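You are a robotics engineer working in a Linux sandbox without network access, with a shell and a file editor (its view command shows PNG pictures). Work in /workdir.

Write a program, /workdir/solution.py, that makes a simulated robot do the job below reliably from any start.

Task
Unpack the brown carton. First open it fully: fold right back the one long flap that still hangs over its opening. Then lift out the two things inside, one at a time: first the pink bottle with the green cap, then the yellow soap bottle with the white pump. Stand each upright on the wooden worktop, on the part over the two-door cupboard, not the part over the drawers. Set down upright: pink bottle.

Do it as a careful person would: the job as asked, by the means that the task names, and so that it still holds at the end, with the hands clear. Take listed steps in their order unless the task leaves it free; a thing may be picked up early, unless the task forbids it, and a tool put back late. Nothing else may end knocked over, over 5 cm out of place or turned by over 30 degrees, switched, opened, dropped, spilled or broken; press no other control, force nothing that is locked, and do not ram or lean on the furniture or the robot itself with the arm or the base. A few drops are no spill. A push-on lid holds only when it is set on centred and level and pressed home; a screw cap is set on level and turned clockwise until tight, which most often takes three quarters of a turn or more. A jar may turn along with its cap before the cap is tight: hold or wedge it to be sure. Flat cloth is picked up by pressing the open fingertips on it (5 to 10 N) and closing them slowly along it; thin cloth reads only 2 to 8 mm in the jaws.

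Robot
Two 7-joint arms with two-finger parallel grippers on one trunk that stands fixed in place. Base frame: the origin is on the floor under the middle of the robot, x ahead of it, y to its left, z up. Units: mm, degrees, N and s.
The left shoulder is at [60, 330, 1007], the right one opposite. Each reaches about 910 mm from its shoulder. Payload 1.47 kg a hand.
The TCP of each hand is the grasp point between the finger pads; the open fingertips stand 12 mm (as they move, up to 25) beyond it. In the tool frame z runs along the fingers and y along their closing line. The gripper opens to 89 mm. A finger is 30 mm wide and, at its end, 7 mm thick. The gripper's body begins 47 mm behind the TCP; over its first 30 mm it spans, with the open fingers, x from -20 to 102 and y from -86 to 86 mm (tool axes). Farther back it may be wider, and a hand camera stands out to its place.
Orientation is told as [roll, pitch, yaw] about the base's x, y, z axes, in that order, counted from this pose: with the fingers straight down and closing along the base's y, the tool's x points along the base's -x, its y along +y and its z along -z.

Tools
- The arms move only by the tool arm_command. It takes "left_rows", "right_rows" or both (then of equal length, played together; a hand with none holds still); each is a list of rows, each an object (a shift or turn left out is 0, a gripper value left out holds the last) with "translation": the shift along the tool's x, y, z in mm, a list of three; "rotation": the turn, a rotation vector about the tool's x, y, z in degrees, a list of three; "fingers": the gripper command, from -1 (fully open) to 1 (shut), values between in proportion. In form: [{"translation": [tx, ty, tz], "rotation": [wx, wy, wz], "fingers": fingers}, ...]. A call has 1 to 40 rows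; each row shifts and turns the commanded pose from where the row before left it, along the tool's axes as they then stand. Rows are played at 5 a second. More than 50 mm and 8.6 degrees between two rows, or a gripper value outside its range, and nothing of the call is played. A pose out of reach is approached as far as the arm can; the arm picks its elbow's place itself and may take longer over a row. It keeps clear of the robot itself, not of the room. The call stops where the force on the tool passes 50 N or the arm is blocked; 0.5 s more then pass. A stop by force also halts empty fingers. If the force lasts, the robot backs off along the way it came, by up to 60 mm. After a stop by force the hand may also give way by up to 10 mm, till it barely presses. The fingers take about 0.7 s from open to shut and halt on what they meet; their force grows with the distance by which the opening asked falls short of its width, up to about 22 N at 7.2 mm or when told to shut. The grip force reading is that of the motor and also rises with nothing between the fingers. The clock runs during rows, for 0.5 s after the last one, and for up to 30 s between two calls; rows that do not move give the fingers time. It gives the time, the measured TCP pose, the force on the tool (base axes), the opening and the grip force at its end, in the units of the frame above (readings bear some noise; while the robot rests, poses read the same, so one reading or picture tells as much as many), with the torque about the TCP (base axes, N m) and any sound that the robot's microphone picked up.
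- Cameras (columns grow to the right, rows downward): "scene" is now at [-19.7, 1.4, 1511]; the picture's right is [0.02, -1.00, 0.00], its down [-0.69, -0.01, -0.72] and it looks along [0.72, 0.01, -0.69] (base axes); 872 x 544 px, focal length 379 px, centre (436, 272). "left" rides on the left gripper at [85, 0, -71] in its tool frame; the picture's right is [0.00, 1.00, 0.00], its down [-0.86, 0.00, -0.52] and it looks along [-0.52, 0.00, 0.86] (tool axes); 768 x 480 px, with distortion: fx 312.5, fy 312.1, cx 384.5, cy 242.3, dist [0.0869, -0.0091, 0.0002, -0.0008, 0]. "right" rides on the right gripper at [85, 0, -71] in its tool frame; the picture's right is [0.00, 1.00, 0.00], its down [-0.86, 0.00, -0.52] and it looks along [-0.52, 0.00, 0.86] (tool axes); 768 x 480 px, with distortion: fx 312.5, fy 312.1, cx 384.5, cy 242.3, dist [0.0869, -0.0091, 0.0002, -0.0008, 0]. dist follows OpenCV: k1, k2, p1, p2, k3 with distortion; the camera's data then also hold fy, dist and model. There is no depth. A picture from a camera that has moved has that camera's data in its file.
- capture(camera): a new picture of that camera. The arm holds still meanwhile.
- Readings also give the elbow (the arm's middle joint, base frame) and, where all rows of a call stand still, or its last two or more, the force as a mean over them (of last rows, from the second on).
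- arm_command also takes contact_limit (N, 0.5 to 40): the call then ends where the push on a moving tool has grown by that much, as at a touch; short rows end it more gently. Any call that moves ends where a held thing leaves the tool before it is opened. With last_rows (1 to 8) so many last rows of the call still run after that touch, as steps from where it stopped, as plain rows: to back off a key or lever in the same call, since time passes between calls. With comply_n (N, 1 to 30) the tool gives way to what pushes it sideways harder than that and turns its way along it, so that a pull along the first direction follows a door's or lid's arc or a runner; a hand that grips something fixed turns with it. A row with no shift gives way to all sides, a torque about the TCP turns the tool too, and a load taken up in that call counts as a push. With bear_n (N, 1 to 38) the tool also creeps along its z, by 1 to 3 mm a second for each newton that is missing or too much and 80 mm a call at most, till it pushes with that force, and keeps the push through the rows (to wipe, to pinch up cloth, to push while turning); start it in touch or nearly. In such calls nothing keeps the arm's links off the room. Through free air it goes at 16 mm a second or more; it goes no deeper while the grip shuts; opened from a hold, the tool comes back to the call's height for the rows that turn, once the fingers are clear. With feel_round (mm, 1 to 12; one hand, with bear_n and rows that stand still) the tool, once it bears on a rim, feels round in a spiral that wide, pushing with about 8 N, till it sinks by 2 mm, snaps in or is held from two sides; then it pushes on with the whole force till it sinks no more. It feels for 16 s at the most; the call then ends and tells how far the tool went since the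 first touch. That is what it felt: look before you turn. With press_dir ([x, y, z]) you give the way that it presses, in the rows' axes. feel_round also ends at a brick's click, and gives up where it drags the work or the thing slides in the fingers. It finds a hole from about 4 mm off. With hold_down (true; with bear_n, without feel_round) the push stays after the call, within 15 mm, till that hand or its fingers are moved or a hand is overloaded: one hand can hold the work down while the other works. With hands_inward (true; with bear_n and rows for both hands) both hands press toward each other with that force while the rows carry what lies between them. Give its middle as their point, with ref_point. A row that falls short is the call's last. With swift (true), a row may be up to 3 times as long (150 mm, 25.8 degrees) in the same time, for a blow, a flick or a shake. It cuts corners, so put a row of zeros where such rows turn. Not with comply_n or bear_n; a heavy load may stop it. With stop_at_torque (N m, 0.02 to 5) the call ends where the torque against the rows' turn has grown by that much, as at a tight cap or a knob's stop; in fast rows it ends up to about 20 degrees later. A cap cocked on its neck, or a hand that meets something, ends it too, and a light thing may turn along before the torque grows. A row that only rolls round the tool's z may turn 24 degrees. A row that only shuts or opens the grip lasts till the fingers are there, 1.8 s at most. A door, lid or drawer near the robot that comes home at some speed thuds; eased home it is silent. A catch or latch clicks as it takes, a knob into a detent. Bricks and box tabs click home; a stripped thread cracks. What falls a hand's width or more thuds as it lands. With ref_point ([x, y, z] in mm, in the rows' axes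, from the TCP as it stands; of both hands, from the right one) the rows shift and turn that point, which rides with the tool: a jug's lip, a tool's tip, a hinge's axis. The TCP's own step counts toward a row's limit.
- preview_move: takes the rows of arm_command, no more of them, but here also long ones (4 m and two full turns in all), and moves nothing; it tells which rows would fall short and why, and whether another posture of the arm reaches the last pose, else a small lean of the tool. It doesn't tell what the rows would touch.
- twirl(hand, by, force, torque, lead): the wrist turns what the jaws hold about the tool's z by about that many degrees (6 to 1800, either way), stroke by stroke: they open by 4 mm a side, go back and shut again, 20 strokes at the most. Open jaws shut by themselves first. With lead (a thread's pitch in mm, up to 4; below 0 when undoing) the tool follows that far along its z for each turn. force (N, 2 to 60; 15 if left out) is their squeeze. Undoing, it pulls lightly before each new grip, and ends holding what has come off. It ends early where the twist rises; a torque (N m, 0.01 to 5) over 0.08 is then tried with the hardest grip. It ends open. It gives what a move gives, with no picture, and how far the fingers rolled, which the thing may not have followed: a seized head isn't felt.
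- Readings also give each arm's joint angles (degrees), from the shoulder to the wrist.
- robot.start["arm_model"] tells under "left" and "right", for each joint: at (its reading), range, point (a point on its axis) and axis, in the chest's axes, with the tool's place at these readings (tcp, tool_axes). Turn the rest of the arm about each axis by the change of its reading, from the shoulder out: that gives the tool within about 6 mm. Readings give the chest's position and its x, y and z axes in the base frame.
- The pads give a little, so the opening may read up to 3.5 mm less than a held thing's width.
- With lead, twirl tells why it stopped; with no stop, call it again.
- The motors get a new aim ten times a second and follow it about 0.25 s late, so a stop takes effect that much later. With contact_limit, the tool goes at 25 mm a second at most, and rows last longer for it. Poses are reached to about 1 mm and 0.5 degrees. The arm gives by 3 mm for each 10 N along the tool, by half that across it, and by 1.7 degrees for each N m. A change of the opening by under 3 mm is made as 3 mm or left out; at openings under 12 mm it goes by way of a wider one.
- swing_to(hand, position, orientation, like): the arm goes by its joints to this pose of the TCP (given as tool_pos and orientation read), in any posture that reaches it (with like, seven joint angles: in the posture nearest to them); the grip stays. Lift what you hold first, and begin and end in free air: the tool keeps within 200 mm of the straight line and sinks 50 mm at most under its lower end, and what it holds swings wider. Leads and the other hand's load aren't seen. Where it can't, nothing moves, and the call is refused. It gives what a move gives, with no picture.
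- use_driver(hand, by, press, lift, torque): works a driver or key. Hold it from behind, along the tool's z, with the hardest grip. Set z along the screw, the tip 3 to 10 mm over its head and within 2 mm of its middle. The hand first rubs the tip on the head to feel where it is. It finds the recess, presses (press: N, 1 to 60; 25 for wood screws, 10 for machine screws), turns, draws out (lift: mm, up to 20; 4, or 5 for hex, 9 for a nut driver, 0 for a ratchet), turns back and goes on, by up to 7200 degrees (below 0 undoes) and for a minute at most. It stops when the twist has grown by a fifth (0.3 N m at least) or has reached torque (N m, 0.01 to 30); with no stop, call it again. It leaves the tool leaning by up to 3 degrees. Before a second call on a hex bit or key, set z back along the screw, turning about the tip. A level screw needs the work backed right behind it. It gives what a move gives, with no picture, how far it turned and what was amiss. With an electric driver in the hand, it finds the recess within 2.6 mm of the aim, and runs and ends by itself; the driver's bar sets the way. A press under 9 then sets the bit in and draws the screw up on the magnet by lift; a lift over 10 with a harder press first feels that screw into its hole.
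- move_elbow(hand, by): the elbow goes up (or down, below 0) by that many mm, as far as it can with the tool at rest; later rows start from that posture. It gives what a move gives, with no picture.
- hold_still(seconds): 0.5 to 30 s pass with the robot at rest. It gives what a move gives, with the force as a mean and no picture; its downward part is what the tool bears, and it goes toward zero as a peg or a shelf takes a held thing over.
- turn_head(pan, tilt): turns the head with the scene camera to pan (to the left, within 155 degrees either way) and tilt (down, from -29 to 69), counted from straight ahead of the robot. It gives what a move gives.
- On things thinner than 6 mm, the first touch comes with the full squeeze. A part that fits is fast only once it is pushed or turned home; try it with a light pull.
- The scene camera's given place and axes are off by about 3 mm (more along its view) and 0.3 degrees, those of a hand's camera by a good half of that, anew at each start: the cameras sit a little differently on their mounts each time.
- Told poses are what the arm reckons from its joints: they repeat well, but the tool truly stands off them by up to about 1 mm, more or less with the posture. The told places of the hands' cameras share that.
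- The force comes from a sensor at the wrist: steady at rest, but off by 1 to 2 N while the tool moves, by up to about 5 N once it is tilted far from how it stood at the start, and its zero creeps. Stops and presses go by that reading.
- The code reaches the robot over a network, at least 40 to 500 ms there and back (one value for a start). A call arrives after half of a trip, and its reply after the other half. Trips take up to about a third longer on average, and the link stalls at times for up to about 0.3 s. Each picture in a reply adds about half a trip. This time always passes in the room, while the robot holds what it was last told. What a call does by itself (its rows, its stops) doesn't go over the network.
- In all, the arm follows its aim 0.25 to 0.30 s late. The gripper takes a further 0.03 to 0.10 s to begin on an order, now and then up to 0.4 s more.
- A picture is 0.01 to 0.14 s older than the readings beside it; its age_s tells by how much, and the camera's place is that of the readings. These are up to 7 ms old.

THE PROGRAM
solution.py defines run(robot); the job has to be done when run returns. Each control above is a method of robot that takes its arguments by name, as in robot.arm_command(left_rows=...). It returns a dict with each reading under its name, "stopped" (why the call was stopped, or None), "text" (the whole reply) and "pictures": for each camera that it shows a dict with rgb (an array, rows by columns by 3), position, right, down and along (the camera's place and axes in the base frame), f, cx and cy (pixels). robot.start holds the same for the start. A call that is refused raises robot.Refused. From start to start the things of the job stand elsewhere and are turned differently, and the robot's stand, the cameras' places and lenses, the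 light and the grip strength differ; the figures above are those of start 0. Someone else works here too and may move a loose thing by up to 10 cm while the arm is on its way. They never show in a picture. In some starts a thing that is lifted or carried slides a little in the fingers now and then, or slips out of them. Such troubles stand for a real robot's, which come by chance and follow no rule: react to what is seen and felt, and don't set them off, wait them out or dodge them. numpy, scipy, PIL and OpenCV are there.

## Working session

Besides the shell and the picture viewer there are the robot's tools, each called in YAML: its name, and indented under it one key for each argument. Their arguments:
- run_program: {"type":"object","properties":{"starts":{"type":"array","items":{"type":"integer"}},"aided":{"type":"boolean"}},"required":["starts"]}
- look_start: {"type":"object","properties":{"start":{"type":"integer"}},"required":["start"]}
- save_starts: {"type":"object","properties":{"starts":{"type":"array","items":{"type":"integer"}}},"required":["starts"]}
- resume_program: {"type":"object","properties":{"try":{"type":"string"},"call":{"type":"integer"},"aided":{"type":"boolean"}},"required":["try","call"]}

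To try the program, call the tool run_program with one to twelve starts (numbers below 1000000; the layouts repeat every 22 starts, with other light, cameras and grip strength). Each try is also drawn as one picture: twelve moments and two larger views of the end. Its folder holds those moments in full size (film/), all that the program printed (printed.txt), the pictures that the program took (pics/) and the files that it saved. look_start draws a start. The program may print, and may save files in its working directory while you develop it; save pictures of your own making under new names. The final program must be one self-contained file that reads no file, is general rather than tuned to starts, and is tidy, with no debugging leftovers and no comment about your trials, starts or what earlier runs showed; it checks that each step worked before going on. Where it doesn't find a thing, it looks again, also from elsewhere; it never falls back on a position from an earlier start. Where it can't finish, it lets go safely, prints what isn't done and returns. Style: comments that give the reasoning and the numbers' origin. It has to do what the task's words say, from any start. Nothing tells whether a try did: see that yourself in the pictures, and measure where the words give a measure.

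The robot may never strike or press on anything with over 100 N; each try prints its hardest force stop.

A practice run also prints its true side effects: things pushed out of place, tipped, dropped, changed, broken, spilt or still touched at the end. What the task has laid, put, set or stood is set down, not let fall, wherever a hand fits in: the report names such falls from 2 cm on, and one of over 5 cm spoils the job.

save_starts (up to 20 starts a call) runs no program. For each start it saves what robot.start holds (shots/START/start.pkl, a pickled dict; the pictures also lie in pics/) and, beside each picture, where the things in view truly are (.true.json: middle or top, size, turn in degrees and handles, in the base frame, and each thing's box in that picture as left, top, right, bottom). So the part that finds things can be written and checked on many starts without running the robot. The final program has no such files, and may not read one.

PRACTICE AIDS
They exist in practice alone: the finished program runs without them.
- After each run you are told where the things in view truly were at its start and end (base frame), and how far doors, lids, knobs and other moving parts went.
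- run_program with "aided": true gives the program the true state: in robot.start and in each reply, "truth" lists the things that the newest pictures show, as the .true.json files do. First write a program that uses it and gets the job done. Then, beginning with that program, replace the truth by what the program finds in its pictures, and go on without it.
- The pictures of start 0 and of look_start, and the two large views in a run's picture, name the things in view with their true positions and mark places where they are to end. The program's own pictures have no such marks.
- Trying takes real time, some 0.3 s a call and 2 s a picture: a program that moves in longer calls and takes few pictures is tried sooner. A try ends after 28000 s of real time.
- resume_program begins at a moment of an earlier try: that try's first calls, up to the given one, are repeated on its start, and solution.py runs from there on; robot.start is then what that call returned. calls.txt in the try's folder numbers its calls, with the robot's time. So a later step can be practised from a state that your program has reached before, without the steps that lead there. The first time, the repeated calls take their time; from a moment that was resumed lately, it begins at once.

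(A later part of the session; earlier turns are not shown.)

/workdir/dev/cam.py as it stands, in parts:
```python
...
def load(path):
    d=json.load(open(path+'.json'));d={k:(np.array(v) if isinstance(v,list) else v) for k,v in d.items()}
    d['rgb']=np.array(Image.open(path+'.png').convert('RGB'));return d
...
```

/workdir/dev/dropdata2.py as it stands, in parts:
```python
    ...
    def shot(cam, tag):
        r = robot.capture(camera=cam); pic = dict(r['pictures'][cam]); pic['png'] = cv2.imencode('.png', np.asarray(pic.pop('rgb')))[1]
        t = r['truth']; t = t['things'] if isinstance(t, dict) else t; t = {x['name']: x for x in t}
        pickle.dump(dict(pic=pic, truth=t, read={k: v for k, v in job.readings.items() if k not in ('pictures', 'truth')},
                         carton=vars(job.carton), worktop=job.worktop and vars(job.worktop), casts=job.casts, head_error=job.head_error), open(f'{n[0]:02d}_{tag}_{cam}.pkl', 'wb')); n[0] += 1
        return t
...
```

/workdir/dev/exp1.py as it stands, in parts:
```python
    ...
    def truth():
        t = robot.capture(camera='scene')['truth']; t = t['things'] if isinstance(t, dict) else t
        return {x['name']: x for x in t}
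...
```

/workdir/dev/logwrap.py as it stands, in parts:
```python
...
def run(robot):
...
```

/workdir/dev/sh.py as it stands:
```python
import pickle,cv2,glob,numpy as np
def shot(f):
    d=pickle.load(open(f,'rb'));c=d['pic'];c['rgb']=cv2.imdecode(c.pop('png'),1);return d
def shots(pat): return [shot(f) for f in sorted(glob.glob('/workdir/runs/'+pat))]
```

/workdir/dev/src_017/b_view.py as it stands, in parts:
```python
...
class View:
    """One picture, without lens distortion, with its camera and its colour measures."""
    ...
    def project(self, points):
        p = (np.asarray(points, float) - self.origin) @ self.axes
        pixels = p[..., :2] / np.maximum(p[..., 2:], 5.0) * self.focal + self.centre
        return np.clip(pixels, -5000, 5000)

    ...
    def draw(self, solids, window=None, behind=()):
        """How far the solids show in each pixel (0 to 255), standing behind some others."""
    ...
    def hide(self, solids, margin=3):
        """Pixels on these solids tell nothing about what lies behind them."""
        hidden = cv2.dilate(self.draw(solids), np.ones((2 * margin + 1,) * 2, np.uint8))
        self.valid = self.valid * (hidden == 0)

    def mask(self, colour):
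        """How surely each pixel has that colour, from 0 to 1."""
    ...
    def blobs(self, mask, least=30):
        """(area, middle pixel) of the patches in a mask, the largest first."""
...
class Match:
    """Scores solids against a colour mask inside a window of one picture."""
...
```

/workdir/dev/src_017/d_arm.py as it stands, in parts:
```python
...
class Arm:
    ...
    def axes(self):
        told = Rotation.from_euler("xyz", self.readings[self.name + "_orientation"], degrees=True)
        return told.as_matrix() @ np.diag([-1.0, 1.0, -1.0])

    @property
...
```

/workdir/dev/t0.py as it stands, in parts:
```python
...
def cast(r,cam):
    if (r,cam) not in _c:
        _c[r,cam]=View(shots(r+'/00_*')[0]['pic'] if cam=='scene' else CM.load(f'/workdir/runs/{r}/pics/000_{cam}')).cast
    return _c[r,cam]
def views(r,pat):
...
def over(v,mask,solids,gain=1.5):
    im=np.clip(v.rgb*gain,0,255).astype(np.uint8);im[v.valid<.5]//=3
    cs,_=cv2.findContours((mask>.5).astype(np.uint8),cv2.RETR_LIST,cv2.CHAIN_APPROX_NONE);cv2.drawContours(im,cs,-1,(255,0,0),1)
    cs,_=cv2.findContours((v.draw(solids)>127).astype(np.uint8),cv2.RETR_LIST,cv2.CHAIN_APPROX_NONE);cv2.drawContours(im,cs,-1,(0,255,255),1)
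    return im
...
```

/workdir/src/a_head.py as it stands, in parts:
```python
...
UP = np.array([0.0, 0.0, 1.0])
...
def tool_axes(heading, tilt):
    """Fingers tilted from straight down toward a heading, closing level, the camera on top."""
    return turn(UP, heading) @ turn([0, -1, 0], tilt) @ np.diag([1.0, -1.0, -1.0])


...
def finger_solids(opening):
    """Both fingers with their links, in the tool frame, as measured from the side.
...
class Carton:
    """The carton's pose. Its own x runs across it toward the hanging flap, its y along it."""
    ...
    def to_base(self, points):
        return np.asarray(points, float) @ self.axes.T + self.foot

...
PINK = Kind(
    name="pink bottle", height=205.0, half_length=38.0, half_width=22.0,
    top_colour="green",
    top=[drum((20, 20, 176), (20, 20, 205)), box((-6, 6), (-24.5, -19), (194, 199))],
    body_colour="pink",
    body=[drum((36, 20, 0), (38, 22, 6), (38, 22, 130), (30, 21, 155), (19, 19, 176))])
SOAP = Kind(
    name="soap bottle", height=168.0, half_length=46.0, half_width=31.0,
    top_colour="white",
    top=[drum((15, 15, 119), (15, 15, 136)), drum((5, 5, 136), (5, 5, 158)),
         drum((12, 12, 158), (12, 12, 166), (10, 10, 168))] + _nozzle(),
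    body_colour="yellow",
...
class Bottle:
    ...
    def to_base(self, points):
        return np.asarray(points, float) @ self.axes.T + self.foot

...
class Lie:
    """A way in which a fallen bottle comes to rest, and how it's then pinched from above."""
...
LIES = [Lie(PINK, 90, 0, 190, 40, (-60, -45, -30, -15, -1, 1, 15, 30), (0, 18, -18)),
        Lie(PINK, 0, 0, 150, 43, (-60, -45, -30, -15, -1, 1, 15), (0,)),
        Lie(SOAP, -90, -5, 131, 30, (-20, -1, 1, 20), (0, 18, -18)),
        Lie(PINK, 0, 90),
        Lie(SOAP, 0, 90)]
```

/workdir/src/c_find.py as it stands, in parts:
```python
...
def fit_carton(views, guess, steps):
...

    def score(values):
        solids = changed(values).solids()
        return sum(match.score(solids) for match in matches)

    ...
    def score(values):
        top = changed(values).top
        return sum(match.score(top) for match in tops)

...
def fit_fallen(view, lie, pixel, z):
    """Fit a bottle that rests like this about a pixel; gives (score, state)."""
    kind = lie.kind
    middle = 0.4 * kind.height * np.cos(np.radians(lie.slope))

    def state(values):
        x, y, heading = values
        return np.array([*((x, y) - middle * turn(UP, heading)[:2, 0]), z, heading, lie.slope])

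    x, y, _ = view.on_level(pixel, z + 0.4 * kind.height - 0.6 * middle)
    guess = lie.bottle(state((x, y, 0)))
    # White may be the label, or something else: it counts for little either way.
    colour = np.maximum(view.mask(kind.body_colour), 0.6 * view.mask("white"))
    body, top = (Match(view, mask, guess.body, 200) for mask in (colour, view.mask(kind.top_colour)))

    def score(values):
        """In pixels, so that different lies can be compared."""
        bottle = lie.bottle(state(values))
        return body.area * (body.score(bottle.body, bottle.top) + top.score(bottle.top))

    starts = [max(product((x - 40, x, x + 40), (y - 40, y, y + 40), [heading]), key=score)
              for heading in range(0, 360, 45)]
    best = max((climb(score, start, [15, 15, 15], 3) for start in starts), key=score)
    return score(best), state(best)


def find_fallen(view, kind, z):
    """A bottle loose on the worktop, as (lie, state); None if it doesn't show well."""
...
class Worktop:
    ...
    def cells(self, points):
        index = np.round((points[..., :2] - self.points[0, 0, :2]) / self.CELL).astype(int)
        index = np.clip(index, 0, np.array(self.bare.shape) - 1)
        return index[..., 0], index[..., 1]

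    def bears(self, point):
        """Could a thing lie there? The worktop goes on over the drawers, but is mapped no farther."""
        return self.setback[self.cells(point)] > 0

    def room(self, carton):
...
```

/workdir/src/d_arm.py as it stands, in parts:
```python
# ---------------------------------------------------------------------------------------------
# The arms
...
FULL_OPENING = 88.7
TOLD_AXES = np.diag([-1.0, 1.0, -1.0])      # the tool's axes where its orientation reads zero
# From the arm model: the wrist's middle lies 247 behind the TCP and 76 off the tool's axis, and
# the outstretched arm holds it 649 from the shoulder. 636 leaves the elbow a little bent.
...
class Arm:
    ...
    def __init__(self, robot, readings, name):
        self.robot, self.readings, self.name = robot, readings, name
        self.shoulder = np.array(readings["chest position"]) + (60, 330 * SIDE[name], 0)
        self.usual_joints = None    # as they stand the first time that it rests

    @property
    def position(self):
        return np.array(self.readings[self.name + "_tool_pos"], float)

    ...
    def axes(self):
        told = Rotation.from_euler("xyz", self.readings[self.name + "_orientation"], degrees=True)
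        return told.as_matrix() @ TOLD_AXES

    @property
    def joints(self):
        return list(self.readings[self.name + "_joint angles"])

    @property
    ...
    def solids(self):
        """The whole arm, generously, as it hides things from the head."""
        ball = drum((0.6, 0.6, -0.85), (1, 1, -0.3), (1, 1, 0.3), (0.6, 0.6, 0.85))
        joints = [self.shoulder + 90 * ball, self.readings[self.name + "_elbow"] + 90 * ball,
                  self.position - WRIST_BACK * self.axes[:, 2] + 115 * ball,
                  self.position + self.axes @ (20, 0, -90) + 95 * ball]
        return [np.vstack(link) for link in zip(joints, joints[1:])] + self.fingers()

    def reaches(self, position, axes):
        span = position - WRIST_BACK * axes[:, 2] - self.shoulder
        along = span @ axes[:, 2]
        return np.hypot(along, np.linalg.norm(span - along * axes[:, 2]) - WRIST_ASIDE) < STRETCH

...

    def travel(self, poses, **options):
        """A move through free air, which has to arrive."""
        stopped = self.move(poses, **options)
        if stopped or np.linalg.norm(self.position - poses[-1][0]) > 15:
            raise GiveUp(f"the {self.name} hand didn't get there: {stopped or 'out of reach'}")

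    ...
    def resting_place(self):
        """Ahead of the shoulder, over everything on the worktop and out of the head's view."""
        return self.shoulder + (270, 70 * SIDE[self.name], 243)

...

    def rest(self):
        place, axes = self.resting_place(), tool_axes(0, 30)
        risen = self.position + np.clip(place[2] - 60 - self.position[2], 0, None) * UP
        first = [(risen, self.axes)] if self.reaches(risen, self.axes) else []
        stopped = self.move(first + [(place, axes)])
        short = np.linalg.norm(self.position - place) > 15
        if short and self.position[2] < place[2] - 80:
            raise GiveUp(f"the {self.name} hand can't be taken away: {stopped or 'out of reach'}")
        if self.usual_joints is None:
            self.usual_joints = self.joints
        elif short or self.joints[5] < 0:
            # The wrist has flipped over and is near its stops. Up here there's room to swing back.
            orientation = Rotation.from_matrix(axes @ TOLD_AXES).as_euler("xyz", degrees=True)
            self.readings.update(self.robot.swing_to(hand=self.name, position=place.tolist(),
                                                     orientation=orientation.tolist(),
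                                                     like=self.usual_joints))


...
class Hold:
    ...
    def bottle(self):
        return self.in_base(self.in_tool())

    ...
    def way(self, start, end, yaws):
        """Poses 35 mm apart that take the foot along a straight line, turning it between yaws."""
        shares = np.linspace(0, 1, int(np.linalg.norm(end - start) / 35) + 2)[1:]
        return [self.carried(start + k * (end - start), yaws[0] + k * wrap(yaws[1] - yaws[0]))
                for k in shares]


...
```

run_program:
  starts: [144,145,148]
  aided: true

```text
start 144: the program ran to its end; ended at 163 s after 68 calls; force stops 0; side effects: none; picture: runs/024_start144/film.png
truly, at the start (base frame, mm): right outer carton flap middle [776.0, -81.0, 1076.0], turned to 35.0 degrees (shut 0.0, open 170.0); conditioner bottle middle [730.0, -31.0, 972.0], turned 0.0 degrees; supply cupboard worktop top [798.0, 50.0, 870.0], turned -90.0 degrees; hand soap bottle middle [730.0, -131.0, 945.0], turned 0.0 degrees; left outer carton flap middle [616.0, -81.0, 1060.0], turned to 170.0 degrees (shut 0.0, open 170.0); rear inner carton flap middle [730.0, 70.0, 1056.0], turned to 170.0 degrees (shut 0.0, open 170.0); conditioner bottle flip lid middle [730.0, -31.0, 1075.0], turned to -0.0 degrees (shut 0.0, open 150.0); front inner carton flap middle [730.0, -232.0, 1056.0], turned to 170.0 degrees (shut 0.0, open 170.0); soap pump middle [724.0, -135.0, 1033.0], slid to -0.0 (shut 0.0, open 13.0)
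truly, at the end (base frame, mm): right outer carton flap middle [844.0, -81.0, 1060.0], turned to 170.0 degrees (shut 0.0, open 170.0); conditioner bottle middle [735.0, 185.0, 967.0], turned -79.0 degrees; supply cupboard worktop top [798.0, 50.0, 870.0], turned -90.0 degrees; hand soap bottle middle [730.0, -131.0, 945.0], turned 0.0 degrees
truly, parts that move: right outer carton flap turns from 0 (shut) to 170 (open) degrees: 35 at the start, 35 to 170 on the way, 170 at the end; left outer carton flap turns from 0 (shut) to 170 (open) degrees: 170 at the start, 170 to 170 on the way, 170 at the end; rear inner carton flap turns from 0 (shut) to 170 (open) degrees: 170 at the start, 170 to 170 on the way, 170 at the end; conditioner bottle flip lid turns from 0 (shut) to 150 (open) degrees: -0 at the start, -0 to -0 on the way, -0 at the end; front inner carton flap turns from 0 (shut) to 170 (open) degrees: 170 at the start, 170 to 170 on the way, 170 at the end; soap pump slides from 0 (shut) to 13 (open) mm: -0 at the start, -0 to -0 on the way, -0 at the end; spray bottle trigger turns from 0 (shut) to 20 (open) degrees: -0 at the start, -0 to -0 on the way, -0 at the end; ink pad lid turns from 0 (shut) to 180 (open) degrees: 180 at the start, 180 to 180 on the way, 180 at the end
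TESTDROP pink bottle [760. 191. 870.] 148
Looking for it, as the pink bottle slipped out of the fingers.
Stopped, as it found no way there; nothing moved. Not done: stand the pink bottle on the worktop; stand the soap bottle on the worktop.

start 145: the program ran to its end; ended at 271 s after 141 calls; force stops 0; side effects: hand soap tipped; stamp was pushed out of place; hand soap was dropped, not set down; hand soap bottle was let fall 4 cm into its place; picture: runs/024_start145/film.png
truly, at the start (base frame, mm): right outer carton flap middle [776.0, 20.0, 1076.0], turned to 35.0 degrees (shut 0.0, open 170.0); conditioner bottle middle [730.0, 70.0, 972.0], turned 0.0 degrees; hand soap bottle middle [730.0, -30.0, 945.0], turned 0.0 degrees; left outer carton flap middle [616.0, 20.0, 1060.0], turned to 170.0 degrees (shut 0.0, open 170.0); front inner carton flap middle [730.0, -131.0, 1056.0], turned to 170.0 degrees (shut 0.0, open 170.0); soap pump middle [724.0, -34.0, 1033.0], slid to -0.0 (shut 0.0, open 13.0)
truly, at the end (base frame, mm): right outer carton flap middle [845.0, 21.0, 1060.0], turned to 170.0 degrees (shut 0.0, open 170.0); conditioner bottle middle [732.0, 310.0, 967.0], turned -86.0 degrees; hand soap bottle middle [580.0, -273.0, 897.0], turned -40.0 degrees; soap pump middle [519.0, -336.0, 886.0], slid to -0.0 (shut 0.0, open 13.0)
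truly, parts that move: right outer carton flap turns from 0 (shut) to 170 (open) degrees: 35 at the start, 35 to 170 on the way, 170 at the end; left outer carton flap turns from 0 (shut) to 170 (open) degrees: 170 at the start, 170 to 170 on the way, 170 at the end; front inner carton flap turns from 0 (shut) to 170 (open) degrees: 170 at the start, 170 to 170 on the way, 170 at the end; soap pump slides from 0 (shut) to 13 (open) mm: -0 at the start, -0 to -0 on the way, -0 at the end; conditioner bottle flip lid turns from 0 (shut) to 150 (open) degrees: -0 at the start, -0 to 0.1 on the way, -0 at the end; rear inner carton flap turns from 0 (shut) to 170 (open) degrees: 170 at the start, 170 to 170 on the way, 170 at the end; spray bottle trigger turns from 0 (shut) to 20 (open) degrees: -0 at the start, -0 to -0 on the way, -0 at the end; ink pad lid turns from 0 (shut) to 180 (open) degrees: 180 at the start, 180 to 180 on the way, 180 at the end
TESTDROP pink bottle [742. 298. 873.] 149
Looking for it, as the pink bottle slipped out of the fingers.
TESTDROP soap bottle [ 731. -221.  873.] -152
Looking for it, as the soap bottle slipped out of the fingers.
Stopped, as the soap bottle lies where it can't be stood up. Not done: stand the soap bottle on the worktop.

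start 148: the program ran to its end; ended at 248 s after 108 calls; force stops 0; side effects: hand soap tipped; hand soap bottle was let fall 4 cm into its place; picture: runs/024_start148/film.png
truly, at the start (base frame, mm): right outer carton flap middle [678.0, 0.0, 1076.0], turned to 35.0 degrees (shut 0.0, open 170.0); conditioner bottle middle [632.0, 50.0, 972.0], turned 0.0 degrees; hand soap bottle middle [632.0, -50.0, 945.0], turned 0.0 degrees; left outer carton flap middle [518.0, 0.0, 1060.0], turned to 170.0 degrees (shut 0.0, open 170.0); rear inner carton flap middle [632.0, 151.0, 1056.0], turned to 170.0 degrees (shut 0.0, open 170.0); conditioner bottle flip lid middle [632.0, 50.0, 1075.0], turned to -0.0 degrees (shut 0.0, open 150.0); soap pump middle [626.0, -54.0, 1033.0], slid to -0.0 (shut 0.0, open 13.0); front inner carton flap middle [632.0, -151.0, 1056.0], turned to 170.0 degrees (shut 0.0, open 170.0); printed carton middle [632.0, 0.0, 961.0], turned 0.0 degrees
truly, at the end (base frame, mm): right outer carton flap middle [746.0, 0.0, 1060.0], turned to 170.0 degrees (shut 0.0, open 170.0); conditioner bottle middle [730.0, 287.0, 967.0], turned -90.0 degrees; supply cupboard worktop top [798.0, 100.0, 870.0], turned -90.0 degrees; hand soap bottle middle [502.0, -293.0, 897.0], turned -71.0 degrees; soap pump middle [417.0, -316.0, 885.0], slid to -0.0 (shut 0.0, open 13.0); front inner carton flap middle [632.0, -151.0, 1056.0], turned to 170.0 degrees (shut 0.0, open 170.0); rear inner carton flap middle [632.0, 151.0, 1056.0], turned to 170.0 degrees (shut 0.0, open 170.0)
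truly, parts that move: right outer carton flap turns from 0 (shut) to 170 (open) degrees: 35 at the start, 35 to 170 on the way, 170 at the end; left outer carton flap turns from 0 (shut) to 170 (open) degrees: 170 at the start, 170 to 170 on the way, 170 at the end; rear inner carton flap turns from 0 (shut) to 170 (open) degrees: 170 at the start, 170 to 170 on the way, 170 at the end; conditioner bottle flip lid turns from 0 (shut) to 150 (open) degrees: -0 at the start, -0 to 0.1 on the way, -0 at the end; soap pump slides from 0 (shut) to 13 (open) mm: -0 at the start, -0 to -0 on the way, -0 at the end; front inner carton flap turns from 0 (shut) to 170 (open) degrees: 170 at the start, 170 to 170 on the way, 170 at the end; spray bottle trigger turns from 0 (shut) to 20 (open) degrees: -0 at the start, -0 to -0 on the way, -0 at the end; ink pad lid turns from 0 (shut) to 180 (open) degrees: 180 at the start, 180 to 180 on the way, 180 at the end
TESTDROP pink bottle [738. 275. 870.] 137
Looking for it, as the pink bottle slipped out of the fingers.
TESTDROP soap bottle [ 639. -252.  870.] -160
Looking for it, as the soap bottle slipped out of the fingers.
Stopped, as the soap bottle isn't seen standing in the carton. Not done: stand the soap bottle on the worktop.
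```

```bash
cd /workdir; for r in 144 145 148; do echo == $r; sed -n '/search_worktop/,$p' runs/024_start$r/log.txt | grep -E 'find_fallen|handling|slide_bottle|raise_bottle|feel_down|swing_to|rest<stand|set_opening<take|plan ' | sed -E 's/: the (force|commanded).*//' | cut -c1-215; done
```

```text
== 144
     find_fallen roll 90 [748.1 195.2 869.7 148.7   0. ] 2.09s
can_follow<plan preview_move ok
     plan 0.2s
     handling [687.8 232.4 942. ] z [0.49, -0.08, -0.87] goal [718.5 199.8 869.7 148.7   0. ]
slide_bottle<stand_up l 8 t 98.2 [677.4, 234.0, 967.1] [0.1, 30.0, 171.1] F [-0.4, 0.1, -0.2] op 0.0 q [ 35  14 -27 114  14  25 -10] 
slide_bottle<stand_up l 14 t 101.5 [688.8, 232.8, 942.1] [0.0, 30.0, 171.1] F [-0.6, 0.1, 0.6] op 0.0 q [ 32  18 -24 112  17  22 -12] stopped in row 13 (left hand)
slide_bottle<stand_up l 4 t 103.3 [661.6, 236.1, 942.2] [0.0, 30.9, 170.9] F [3.1, 0.0, 7.1] op 0.0 q [ 34  13 -26 120  15  18 -11] 
slide_bottle<stand_up l 6 t 106.1 [624.7, 242.0, 1111.8] [-0.1, 29.0, 171.6] F [-0.8, 0.2, -0.3] op 0.0 q [ 38  -4 -28 108  -3  46   3] 
rest<stand_up l 11 t 109.4 [329.9, 400.9, 1250.5] [0.3, 30.1, 179.8] F [-1.1, 0.4, 0.1] op 0.0 q [ 25 -57 -16 119 -20  87   8] 
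     find_fallen roll 90 [730.9 191.7 869.7 147.8   0. ] 2.47s
can_follow<plan preview_move ok
     plan 0.3s
     handling [564.8 291.4 904.6] z [0.38, 0.11, -0.92] goal [736.  185.  869.7  12.8  90. ]
raise_bottle<stand_up l 7 t 118.6 [550.4, 286.2, 940.8] [-18.8, 14.3, 142.9] F [-0.9, 0.1, 0.4] op 61.9 q [ 37  -7 -29 136 -25  31  -8] 
take<raise_bottle l 4 t 121.9 [564.8, 291.4, 905.0] [-18.4, 14.7, 143.1] F [-0.8, 0.4, 0.2] op 61.9 q [ 36   0 -30 136 -21  24 -11] 
set_opening<take l 2 t 123.6 [565.3, 291.2, 905.5] [-18.4, 14.7, 143.1] F [-0.1, 0.1, 1.5] op 40.8 q [ 36   0 -30 136 -21  24 -11] 
raise_bottle<stand_up l 28 t 139.1 [722.8, 185.3, 1081.2] [1.4, -74.7, -6.6] F [-1.0, 0.3, -3.4] op 40.8 q [  33   13  -23  102 -155    9  -19] 
feel_down<raise_bottle l 22 t 143.1 [721.8, 187.0, 1063.7] [-0.4, -75.3, -4.8] F [-1.5, 0.2, -0.2] op 40.8 q [  32   14  -21  104 -158   12  -15] stopped in row 16 (left hand)
raise_bottle<stand_up l 1 t 147.6 [654.9, 192.7, 1120.4] [-0.6, -75.2, -4.6] F [-1.5, 0.3, -0.6] op 61.9 q [  33   -3  -22  116 -141   10  -38] 
rest<stand_up l 25 t 153.2 [359.9, 380.3, 1245.0] [15.2, 27.3, -162.6] F [-1.0, 0.4, 0.0] op 61.9 q [  15  -19  -23   87 -176  -82 -175] 
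rest<let_go swing_to {'hand': 'left', 'position': [329.9, 400.0, 1250.1], 'orientation': [0.0, 30.000000000000018, 180.0], 'like': [-8.5, -52.0, -5.7, 120.2, 1.9, 82.3, -13.0]}
== 145
     find_fallen roll 90 [715.3 314.3 872.6 143.2   0. ] 2.26s
can_follow<plan preview_move ok
     plan 0.1s
     handling [658.9 357.3 944.9] z [0.5, 0.02, -0.87] goal [685.4 312.9 872.6 143.2   0. ]
slide_bottle<stand_up l 8 t 83.6 [648.4, 356.3, 969.9] [0.3, 30.1, -177.2] F [-0.1, 0.1, 0.2] op 0.0 q [ 14   6 -17 122   5  22  -3] 
slide_bottle<stand_up l 14 t 86.8 [660.1, 356.5, 942.7] [0.3, 30.2, -177.2] F [0.0, -0.1, 0.6] op 0.0 q [ 13  10 -16 121   8  19  -6] stopped in row 12 (left hand)
slide_bottle<stand_up l 4 t 88.3 [632.1, 355.7, 942.4] [-0.4, 30.4, -177.5] F [2.3, -0.4, 6.6] op 0.0 q [ 15   6 -17 128   4  16  -2] 
slide_bottle<stand_up l 6 t 90.9 [594.2, 354.0, 1115.5] [0.2, 29.5, -177.3] F [-0.1, 0.0, 0.3] op 0.0 q [ 14 -11 -16 116  -5  46   3] 
rest<stand_up l 9 t 94.2 [330.6, 400.5, 1251.4] [0.0, 29.9, 179.7] F [-0.1, 0.1, 0.1] op 0.0 q [ 10 -54 -12 119 -10  84  -2] 
     find_fallen roll 90 [697.1 308.3 872.6 142.7   0. ] 2.14s
can_follow<plan preview_move ok
     plan 0.1s
     handling [540.3 427.6 906.7] z [0.4, -0.3, -0.87] goal [714.  308.  872.6   7.7  90. ]
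raise_bottle<stand_up l 8 t 102.9 [524.7, 438.9, 940.9] [-0.2, 30.2, 142.8] F [-0.1, -0.1, 0.3] op 62.0 q [ 53 -21 -72 136  10  34 -65] 
take<raise_bottle l 4 t 105.2 [540.8, 427.6, 907.2] [0.2, 29.8, 143.0] F [0.1, 0.0, 0.3] op 62.0 q [ 71 -18 -88 136  15  29 -68] 
set_opening<take l 2 t 106.7 [540.8, 427.7, 907.3] [0.2, 29.8, 143.0] F [0.0, -0.1, 0.4] op 40.9 q [ 71 -18 -88 136  15  29 -68] 
raise_bottle<stand_up l 28 t 122.6 [701.1, 305.5, 1088.7] [0.4, -60.2, 7.0] F [-0.2, 0.0, -2.9] op 40.9 q [ 120   -9 -119  114  -84   11  -99] 
feel_down<raise_bottle l 22 t 126.6 [702.5, 306.6, 1069.6] [-0.6, -59.9, 8.4] F [0.1, 0.0, -2.1] op 40.9 q [ 121  -12 -119  113  -92   13  -92] stopped in row 17 (left hand)
raise_bottle<stand_up l 1 t 130.4 [642.4, 298.3, 1122.7] [-0.7, -59.9, 8.5] F [-0.3, -0.1, 0.4] op 62.0 q [ 144   12 -146  129  -40    2 -131] 
rest<stand_up l 24 t 136.1 [329.7, 399.3, 1250.2] [0.1, 30.2, -179.7] F [0.1, 0.1, 0.2] op 62.0 q [ 126   53 -170  118   29   92  -40] 
     find_fallen roll 0 [731.1 310.5 872.6 273.5  90. ] 1.43s
rest<stand_up l 10 t 143.6 [329.4, 400.0, 1249.6] [-0.1, 30.4, 179.9] F [0.1, -0.3, 0.7] op 88.7 q [ 127   53 -171  119   29   91  -40] 
set_opening<take r 2 t 157.0 [731.3, -28.9, 1025.6] [0.0, 22.4, -129.4] F [0.1, -0.2, 0.0] op 30.7 q [ 28  41 -12  56  21  65 -37] 
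feel_down<set_down r 30 t 168.7 [731.2, -221.1, 1034.7] [0.3, 22.3, 168.1] F [-0.3, -0.3, -2.6] op 30.4 q [ 36  28 -32  80   8  55  18] stopped in row 12 (right hand)
feel_down<set_down r 20 t 170.3 [730.3, -221.3, 1034.2] [-0.2, 22.9, 167.8] F [0.0, -0.2, -2.3] op 30.4 q [ 36  28 -33  81   8  54  18] stopped in row 3 (right hand)
feel_down<set_down r 20 t 171.8 [729.8, -221.7, 1033.7] [-0.2, 22.3, 167.8] F [-0.1, 0.2, -1.9] op 30.4 q [ 36  28 -32  81   8  54  18] stopped in row 3 (right hand)
feel_down<set_down r 19 t 173.2 [730.7, -220.7, 1034.3] [0.0, 22.5, 167.9] F [0.5, -0.1, -1.2] op 30.4 q [ 36  28 -32  80   8  54  18] stopped in row 2 (right hand)
rest<stand_up r 11 t 183.6 [331.5, -399.4, 1251.4] [-0.3, 29.7, 179.6] F [-0.2, 0.0, -0.3] op 56.1 q [-19 -51  -2 119   9  84 -19] 
     find_fallen roll -90 [ 607.5 -231.7  872.6  237.7   -5. ] 2.67s
can_follow<plan preview_move ok
     plan 0.1s
     handling [ 577.2 -281.2  956.9] z [0.5, 0.05, -0.87] goal [ 595.1 -259.   872.6  237.7   -5. ]
slide_bottle<stand_up r 8 t 192.7 [565.4, -283.1, 981.7] [0.2, 30.0, -174.5] F [-0.1, -0.1, -0.2] op 0.0 q [-19 -11  24 138  10  23  -8] 
slide_bottle<stand_up r 14 t 195.9 [577.4, -281.5, 956.0] [0.1, 29.9, -174.5] F [-0.2, -0.2, 0.0] op 0.0 q [-20  -6  25 137   7  18  -5] stopped in row 13 (right hand)
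slide_bottle<stand_up r 4 t 197.4 [565.3, -307.2, 951.1] [0.1, 30.2, -174.4] F [-0.1, 1.8, 4.7] op 0.0 q [-19  -8  22 140  13  17 -13] 
slide_bottle<stand_up r 5 t 199.1 [529.5, -313.2, 1119.2] [-0.5, 30.0, -175.3] F [-0.3, -0.3, -0.2] op 0.0 q [-18 -25  16 126  14  48 -13] 
rest<stand_up r 8 t 202.2 [331.5, -399.2, 1250.4] [0.0, 30.0, -179.9] F [0.0, -0.2, -0.2] op 0.0 q [-20 -51  -2 120  10  83 -20] 
     find_fallen roll -90 [ 629.5 -271.6  872.6  176.4   -5. ] 1.50s
can_follow<plan preview_move ok
     plan 0.1s
     handling [ 494.5 -263.1  907.4] z [0.34, -0.02, -0.94] goal [ 634.  -272.   872.6   86.4   90. ]
raise_bottle<stand_up r 7 t 209.1 [481.7, -262.0, 944.7] [0.2, 20.0, 176.4] F [-0.2, 0.2, 0.1] op 51.5 q [-24 -22  35 146  14  34   4] 
take<raise_bottle r 4 t 211.3 [494.6, -263.7, 907.2] [-0.3, 20.1, 176.3] F [-0.1, 0.0, -0.2] op 51.5 q [-27 -15  38 148  10  25   7] 
set_opening<take r 2 t 212.8 [494.5, -263.7, 907.3] [-0.3, 20.1, 176.3] F [-0.2, 0.1, -0.2] op 0.0 q [-27 -15  38 148  10  25   7] 
raise_bottle<stand_up r 4 t 217.9 [470.8, -261.8, 1123.0] [-0.3, 20.1, 176.3] F [-0.2, 0.1, -0.3] op 52.1 q [-23 -31  26 123  13  65   2] 
rest<stand_up r 8 t 220.2 [329.9, -398.3, 1248.8] [0.3, 30.1, -179.9] F [-0.4, 0.4, -0.6] op 52.1 q [-23 -52   0 120  11  83 -22] 
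     find_fallen roll -90 [ 631.8 -277.2  872.6  177.5   -5. ] 2.57s
can_follow<plan preview_move ok
     plan 0.1s
     handling [ 496.6 -271.3  907.4] z [0.34, -0.01, -0.94] goal [ 634.  -292.   872.6   87.5   90. ]
raise_bottle<stand_up r 8 t 229.1 [483.0, -271.1, 945.1] [-0.1, 20.0, 177.4] F [-0.4, -0.1, -0.4] op 52.1 q [-22 -22  31 147  14  33   2] 
take<raise_bottle r 5 t 231.3 [497.0, -271.0, 907.7] [-0.1, 20.1, 177.4] F [-0.2, 0.1, -0.2] op 52.1 q [-25 -14  35 147   9  25   5] 
set_opening<take r 2 t 233.6 [497.2, -271.1, 907.0] [-0.1, 20.1, 177.9] F [0.0, 0.0, -0.1] op 0.0 q [-25 -14  34 147   9  25   4] 
raise_bottle<stand_up r 4 t 238.9 [473.9, -267.7, 1122.2] [-0.1, 20.1, 177.9] F [0.0, -0.2, -0.3] op 52.4 q [-22 -30  25 123  12  65   0] 
rest<stand_up r 8 t 241.3 [329.6, -399.4, 1250.6] [0.1, 30.0, 179.7] F [0.0, -0.2, -0.1] op 52.4 q [-23 -51  -1 120  11  84 -21] 
     find_fallen roll -90 [ 631.5 -270.5  872.6  183.4   -5. ] 2.87s
can_follow<plan preview_move ok
     plan 0.3s
     handling [ 574.  -273.9  956.9] z [0.5, 0.05, -0.87] goal [ 628.3 -240.7  872.6  183.4   -5. ]
slide_bottle<stand_up r 7 t 250.4 [564.1, -274.1, 982.3] [0.0, 30.0, -173.8] F [-0.1, -0.2, -0.3] op 0.0 q [-20 -12  27 138  12  23  -8] 
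slide_bottle<stand_up r 14 t 253.5 [573.9, -274.7, 956.4] [0.0, 30.0, -173.8] F [-0.2, -0.1, 0.2] op 0.0 q [-21  -7  28 138   8  18  -6] stopped in row 12 (right hand)
slide_bottle<stand_up r 4 t 255.0 [570.8, -246.2, 954.3] [0.3, 30.3, -173.9] F [-3.5, -2.9, 8.4] op 0.0 q [-22  -7  31 138   3  17   2] 
slide_bottle<stand_up r 5 t 257.4 [537.8, -246.4, 1116.8] [-0.4, 29.8, -173.7] F [-0.2, -0.2, -0.1] op 0.0 q [-17 -23  23 124  12  47  -5] 
rest<stand_up r 9 t 260.1 [330.0, -401.2, 1250.8] [-0.1, 29.7, -179.8] F [0.4, -0.4, -0.2] op 0.0 q [-19 -51  -2 119   9  84 -20] 
     find_fallen roll -90 [ 625.5 -219.8  872.6  229.4   -5. ] 2.73s
     plan 1.1s
== 148
     find_fallen roll 90 [726.8 289.  869.8 137.1   0. ] 2.46s
can_follow<plan preview_move ok
     plan 0.1s
     handling [675.2 337.8 942.1] z [0.5, 0.01, -0.87] goal [696.8 288.6 869.8 137.1   0. ]
slide_bottle<stand_up l 8 t 92.5 [666.8, 335.7, 966.4] [0.5, 30.4, -179.1] F [-0.3, 0.3, 0.2] op 0.0 q [ -4   9   4 119   0  22   0] 
slide_bottle<stand_up l 14 t 95.9 [675.6, 338.5, 942.8] [0.0, 29.9, -179.4] F [-0.6, 0.3, 0.8] op 0.0 q [ -4  13   3 118  -2  20   1] stopped in row 12 (left hand)
slide_bottle<stand_up l 4 t 97.6 [648.0, 338.0, 942.5] [-0.1, 30.8, -179.4] F [3.3, 0.3, 7.1] op 0.0 q [ -4   8   3 125  -1  17   1] 
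slide_bottle<stand_up l 6 t 99.8 [609.3, 336.6, 1112.8] [-0.1, 29.2, -179.4] F [0.0, 0.2, -0.4] op 0.0 q [ -4  -8   3 113   1  46   0] 
rest<stand_up l 10 t 103.5 [332.3, 398.9, 1250.9] [-0.2, 29.9, -179.9] F [0.0, 0.3, 0.4] op 0.0 q [ -6 -52  -6 120   1  82 -11] 
     find_fallen roll 90 [703.8 289.2 869.8 137.2   0. ] 2.37s
can_follow<plan preview_move ok
     plan 0.1s
     handling [561.7 420.7 905.3] z [0.19, -0.18, -0.97] goal [730.  285.  869.8   2.2  90. ]
raise_bottle<stand_up l 9 t 114.5 [554.6, 426.9, 943.9] [0.2, 15.1, 137.3] F [0.0, 0.2, -0.1] op 61.5 q [  4   3 -20 120  18  51 -70] 
take<raise_bottle l 4 t 117.0 [561.4, 419.9, 904.8] [0.2, 15.1, 137.2] F [-0.1, 0.2, 0.1] op 61.5 q [  4   7 -19 122  22  45 -72] 
set_opening<take l 2 t 118.7 [561.7, 420.1, 905.2] [0.2, 15.1, 137.3] F [-0.4, 0.0, 0.3] op 40.8 q [  4   7 -19 122  22  45 -72] 
raise_bottle<stand_up l 28 t 134.5 [715.9, 284.1, 1082.6] [-0.4, -74.9, 2.5] F [-0.2, -0.5, -2.6] op 40.8 q [  19    8  -17  107 -157   10  -19] 
feel_down<raise_bottle l 22 t 138.3 [717.2, 284.3, 1064.4] [1.5, -75.3, 0.8] F [-0.5, 0.1, 0.1] op 40.8 q [  19    9  -16  109 -159   14  -17] stopped in row 15 (left hand)
raise_bottle<stand_up l 1 t 142.8 [649.6, 281.3, 1119.8] [1.5, -75.3, 0.8] F [0.0, -0.2, 0.0] op 61.9 q [  18   -7  -15  119 -144   10  -36] 
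rest<stand_up l 25 t 148.8 [329.8, 400.2, 1251.3] [0.2, 30.0, -179.9] F [-0.3, 0.1, -0.1] op 61.9 q [  2 -53 -10 120  -5  83  -6] 
     find_fallen roll 0 [732.6 287.5 869.8 270.   90. ] 1.39s
rest<stand_up l 11 t 159.1 [331.0, 398.9, 1248.7] [0.1, 30.2, 180.0] F [-0.3, 0.0, 0.3] op 88.7 q [  2 -53 -10 120  -5  82  -6] 
set_opening<take r 2 t 174.2 [632.8, -48.1, 1022.1] [-0.2, 12.3, -129.7] F [0.5, -0.2, 1.0] op 30.9 q [-24  55  87  76 -56  83   3] 
feel_down<set_down r 28 t 188.5 [641.4, -251.7, 1023.4] [-0.5, 12.0, 160.5] F [-0.5, -0.5, -1.3] op 30.9 q [-51  42  86  92 -52  79  58] stopped in row 16 (right hand)
rest<stand_up r 9 t 199.0 [329.1, -399.0, 1250.6] [-0.6, 30.1, 179.9] F [-0.4, 0.2, 0.9] op 56.1 q [-119   68  160  116  -41  103   31] 
     find_fallen roll -90 [ 564.3 -270.1  869.8  198.1   -5. ] 2.83s
     find_fallen roll -90 [ 564.3 -267.4  869.8  200.4   -5. ] 2.75s
     find_fallen roll -90 [ 566.9 -270.4  869.8  197.8   -5. ] 2.60s
     find_fallen roll -90 [ 525.7 -333.8  869.8  104.5   -5. ] 2.66s
     find_fallen roll -90 [ 502.3 -239.2  869.8  291.4   -5. ] 1.22s
     find_fallen roll -90 [ 565.5 -269.7  869.8  198.2   -5. ] 2.67s
```

```bash
cd /workdir; cat > /tmp/h1.py <<'E'
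exec(open('/workdir/dev/t0.py').read());exec(open('/workdir/src/d_arm.py').read())
import re
def hand_views(run,cam):
    log=open(f'runs/{run}/log.txt').read().split('\n')
    fs=sorted(glob.glob(f'runs/{run}/pics/*_{cam}.png'))[1:];k=0;out=[];c=None;last=None
    for l in log:
        m=re.match(r' +carton_quality \[([^]]*)\]',l)
        if m: c=Carton(*map(float,m.group(1).split()))
        m=re.match(r'\S+ %s \d+ t \S+ (\[[^]]*\]) (\[[^]]*\]) F \[[^]]*\] op (\S+)'%cam[0],l)
        if m: last=[eval(x) for x in m.groups()]
        if "capture {'camera': '%s'}"%cam in l:
            if l.startswith('search_worktop'):
                p=CM.load(fs[k][:-4]);v=View(p,cast(run,cam));v.rgb=cv2.undistort(np.asarray(p['rgb']),np.array([[p['f'],0,p['cx']],[0,p['fy'],p['cy']],[0,0,1]]),np.array(p['dist']))
                R=Rotation.from_euler('xyz',last[1],degrees=True).as_matrix()@np.diag([-1.,1,-1]);v.hide([x@R.T+last[0] for x in finger_solids(last[2])]);v.hide(c.solids());v.name=run[-3:]+'_'+fs[k][-13:-10];out.append((v,c))
            k+=1
    return out
if __name__=='__main__':
    ims=[]
    for run in('024_start145','024_start148'):
        for v,c in hand_views(run,'right'):
            f=find_fallen(v,SOAP,c.z);print(v.name,f and f[1])
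            if not f: continue
            b=f[0].bottle(f[1]);im=over(v,v.mask('white'),b.body+b.top,1.2);u=v.project(b.to_base(70*UP)).astype(int)
            im=cv2.copyMakeBorder(im,200,200,200,200,0)[u[1]+80:u[1]+320,u[0]+80:u[0]+320];ims.append(cv2.resize(im,(400,400)))
    ims=ims[:8]
    while len(ims)%4: ims.append(ims[0]*0)
    cv2.imwrite('/tmp/f1.png',np.vstack([np.hstack(ims[i:i+4]) for i in range(0,len(ims),4)])[...,::-1])
E
python /tmp/h1.py
```

```text
145_119 [ 607.8 -231.8  872.6  237.5   -5. ]
145_129 [ 629.3 -270.9  872.6  177.4   -5. ]
145_141 [ 631.8 -276.5  872.6  177.9   -5. ]
145_153 [ 631.5 -270.3  872.6  183.7   -5. ]
145_163 [ 625.4 -219.7  872.6  229.4   -5. ]
148_111 [ 564.4 -270.   869.8  198.5   -5. ]
148_113 [ 564.5 -267.4  869.8  200.5   -5. ]
148_116 [ 566.8 -270.6  869.8  197.8   -5. ]
148_118 [ 525.7 -333.4  869.8  104.7   -5. ]
148_121 [ 502.4 -239.7  869.8  291.5   -5. ]
148_123 [ 565.7 -269.7  869.8  198.4   -5. ]
```

View /tmp/f1.png

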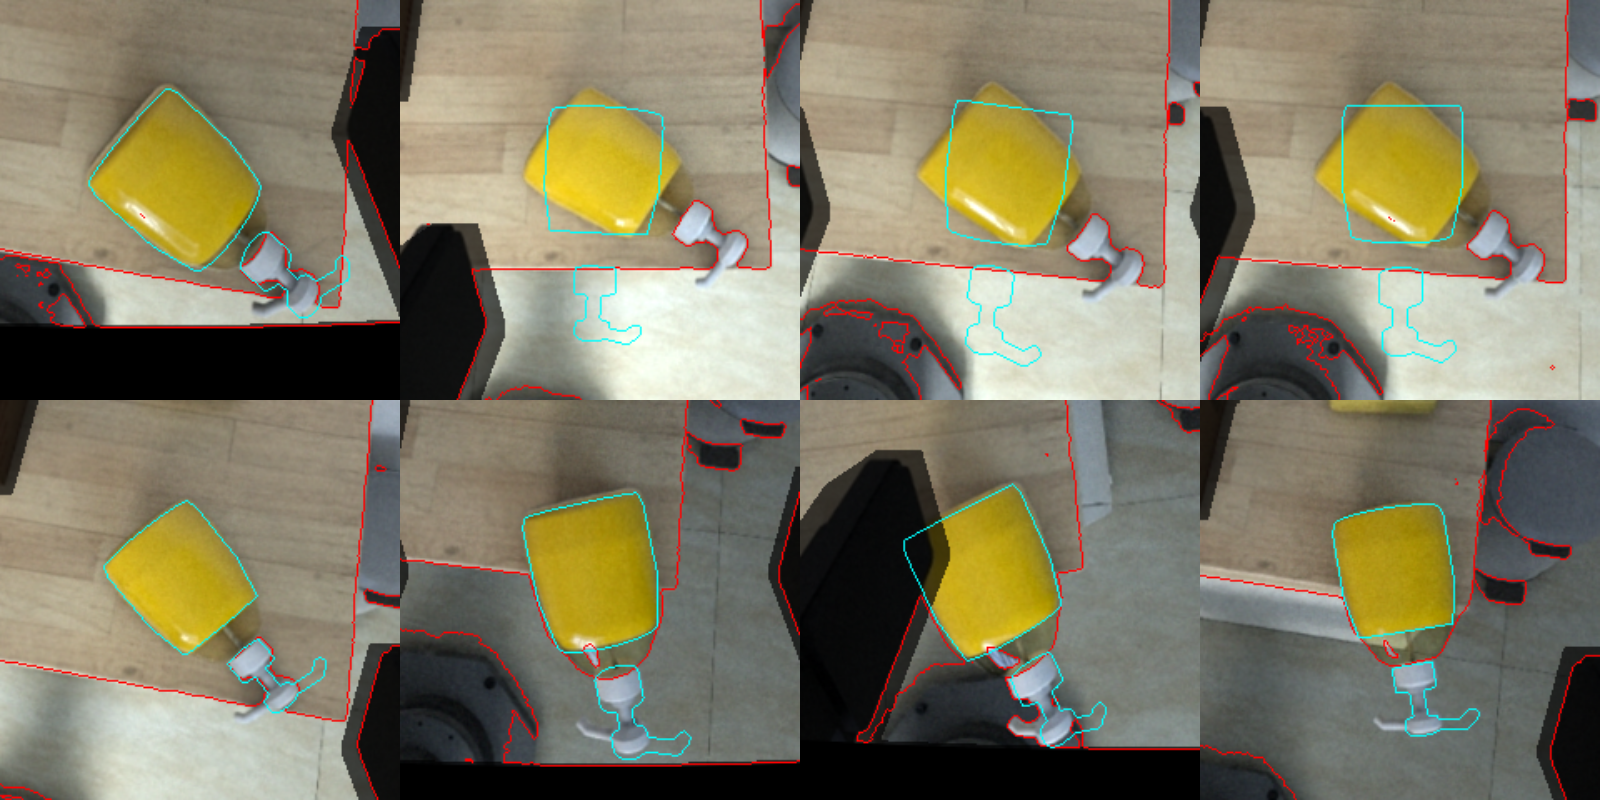

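```bash
cd /workdir; python - <<'E'
s=open('/workdir/src/d_arm.py').read()
old=s[s.index("    def rest(self):"):s.index("# ----------",s.index("    def rest(self):"))]
new='''    def rest(self):
        """With its wrist flipped over, the arm ends some 50 mm short, which is clear enough."""
        place = self.resting_place()
        risen = self.position + np.clip(place[2] - 60 - self.position[2], 0, None) * UP
        first = [(risen, self.axes)] if self.reaches(risen, self.axes) else []
        self.travel(first + [(place, tool_axes(0, 30))], within=100)


'''
s=s.replace(old,new)
s=s.replace('''        return told.as_matrix() @ TOLD_AXES

    @property
    def joints(self):
        return list(self.readings[self.name + "_joint angles"])
''','''        return told.as_matrix() @ np.diag([-1.0, 1.0, -1.0])
''')
s=s.replace('''TOLD_AXES = np.diag([-1.0, 1.0, -1.0])      # the tool's axes where its orientation reads zero
''','')
s=s.replace('''        self.usual_joints = None    # as they stand the first time that it rests
''','')
s=s.replace("def travel(self, poses, **options):","def travel(self, poses, within=15, **options):").replace("poses[-1][0]) > 15:","poses[-1][0]) > within:")
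open('/workdir/src/d_arm.py','w').write(s)

s=open('/workdir/src/a_head.py').read()
s=s.replace('''        Lie(SOAP, -90, -5, 131, 30, (-20, -1, 1, 20), (0, 18, -18)),
''','''        Lie(SOAP, -90, -5, 131, 30, (-20, -1, 1, 20), (0, 18, -18)),
        Lie(SOAP, 90, -5, 131, 30, (-20, -1, 1, 20), (0, 18, -18)),
''')
open('/workdir/src/a_head.py','w').write(s)

s=open('/workdir/src/c_find.py').read()
old=s[s.index("    # White may be the label"):s.index("    def score(values):\n        \"\"\"In pixels")]
new='''    # A patch over 70 pixels wide, such as the pale floor, is no part of a bottle but may hide one.
    white, top_colour = (mask - 0.5 * cv2.morphologyEx(mask, cv2.MORPH_OPEN, np.ones((71, 71)))
                         for mask in (view.mask("white"), view.mask(kind.top_colour)))
    # White may be the label, or something else: it counts for little either way.
    body_colour = np.maximum(view.mask(kind.body_colour), 0.6 * white)
    body, top = (Match(view, mask, guess.body, 200) for mask in (body_colour, top_colour))

'''
s=s.replace(old,new)
s=s.replace('''        """Could a thing lie there? The worktop goes on over the drawers, but is mapped no farther."""
        return self.setback[self.cells(point)] > 0
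''','''        """Could a bottle's middle lie there? If not, it's seen on the floor beyond an edge."""
        return np.linalg.norm((self.points[self.cells(point)] - point)[:2]) < 20
''')
open('/workdir/src/c_find.py','w').write(s)
E
python /tmp/h1.py; cat > /tmp/h2.py <<'E'
exec(open('/workdir/dev/t0.py').read())
for d in sorted(glob.glob('runs/020_*')+glob.glob('runs/016_*')):
    r=d.split('/')[-1]
    for f in sorted(glob.glob(d+'/*above*')):
        s=shot(f)
        if 'carton' not in s: continue
        v=views(r,f.split('/')[-1][:-4])[0];k=PINK if v.cam=='left' else SOAP;c=Carton(**s['carton']);v.hide(c.solids())
        fo=find_fallen(v,k,c.z);t=v.truth.get('conditioner bottle' if k is PINK else 'hand soap bottle')
        if fo and t: b=fo[0].bottle(fo[1]);print(r[-3:],k.name[:4],fo[0].roll,fo[0].slope,b.to_base(UP*(97.3 if k is PINK else 70))-t['centre'],t['tilt'])
        else: print(r[-3:],k.name[:4],fo,t and (t['centre'],t['tilt']))
E
python /tmp/h2.py
```

```text
145_119 [ 607.8 -231.5  872.6  237.6   -5. ]
145_129 [ 612.8 -232.   872.6  236.9   -5. ]
145_141 [ 611.2 -232.6  872.6  237.4   -5. ]
145_153 [ 610.8 -233.   872.6  237.4   -5. ]
145_163 [ 624.9 -219.4  872.6  230.3   -5. ]
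148_111 [ 564.3 -270.   869.8  198.4   -5. ]
148_113 [ 564.8 -267.4  869.8  200.1   -5. ]
148_116 [ 566.9 -270.4  869.8  198.    -5. ]
148_118 [ 524.  -332.8  869.8   99.5   -5. ]
148_121 [ 501.3 -239.9  869.8  293.    -5. ]
148_123 [ 565.7 -269.6  869.8  198.3   -5. ]
132 pink 0 0 [-3.9 -1.  -1.3] 90
133 pink 90 0 [ 0.9  4.2 -2.5] 89
134 pink 0 0 [-2.9  0.3 -3.2] 90
135 pink 0 0 [-0.7  1.5  1.6] 90
135 soap -90 -5 [-0.1  0.4  0.6] 95
136 pink 90 0 [-1.2  0.5 -1.6] 90
137 pink 90 0 [-0.2  0.1  1.5] 90
138 pink 90 0 [-1.5  1.9  2.6] 90
138 soap None ([635.0, -241.0, 897.0], 95)
139 pink 0 90 [-1.5  0.  -4.2] 0
139 soap -90 -5 [-4.2  3.3 -4.5] 95
140 pink 90 0 [1.5 3.4 0.3] 90
141 pink 90 0 [ 1.9 -0.1 -2.8] 90
141 soap -90 -5 [-2.9 -0.4 -2.7] 95
```

```bash
cd /workdir; cat > /tmp/h3.py <<'E'
exec(open('/workdir/dev/t0.py').read())
ims=[]
for r in('020_start138','020_start135','020_start139','020_start141'):
    f=sorted(glob.glob(f'runs/{r}/*above_right*'))[0];s=shot(f);v=views(r,f.split('/')[-1][:-4])[0];c=Carton(**s['carton']);v.hide(c.solids());k=SOAP
    fits=[(*fit_fallen(v,lie,px,c.z),lie) for lie in LIES if lie.kind is k for _,px in v.blobs(v.mask('yellow'),300)[:2]]
    sc,st,lie=max(fits,key=lambda f:f[0]);b=lie.bottle(st);print(r,st,lie.roll,sc/np.count_nonzero(v.draw(b.body+b.top)))
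    im=over(v,v.mask('yellow'),b.body+b.top,1.2);u=v.project(b.to_base(70*UP)).astype(int)
    ims.append(cv2.resize(cv2.copyMakeBorder(im,200,200,200,200,0)[u[1]+80:u[1]+320,u[0]+80:u[0]+320],(400,400)))
cv2.imwrite('/tmp/f1.png',np.hstack(ims)[...,::-1])
E
python /tmp/h3.py
```

```text
020_start138 [ 580.6 -288.   872.6   38.5   -5. ] 90 0.3102103515625
020_start135 [ 692.7 -305.1  870.6   28.7   -5. ] -90 0.5700459228778424
020_start139 [ 629.4 -138.9  865.5  165.7   -5. ] -90 0.5216320005422272
020_start141 [ 609.4 -169.4  867.2  168.4   -5. ] -90 0.6717394255731662
```

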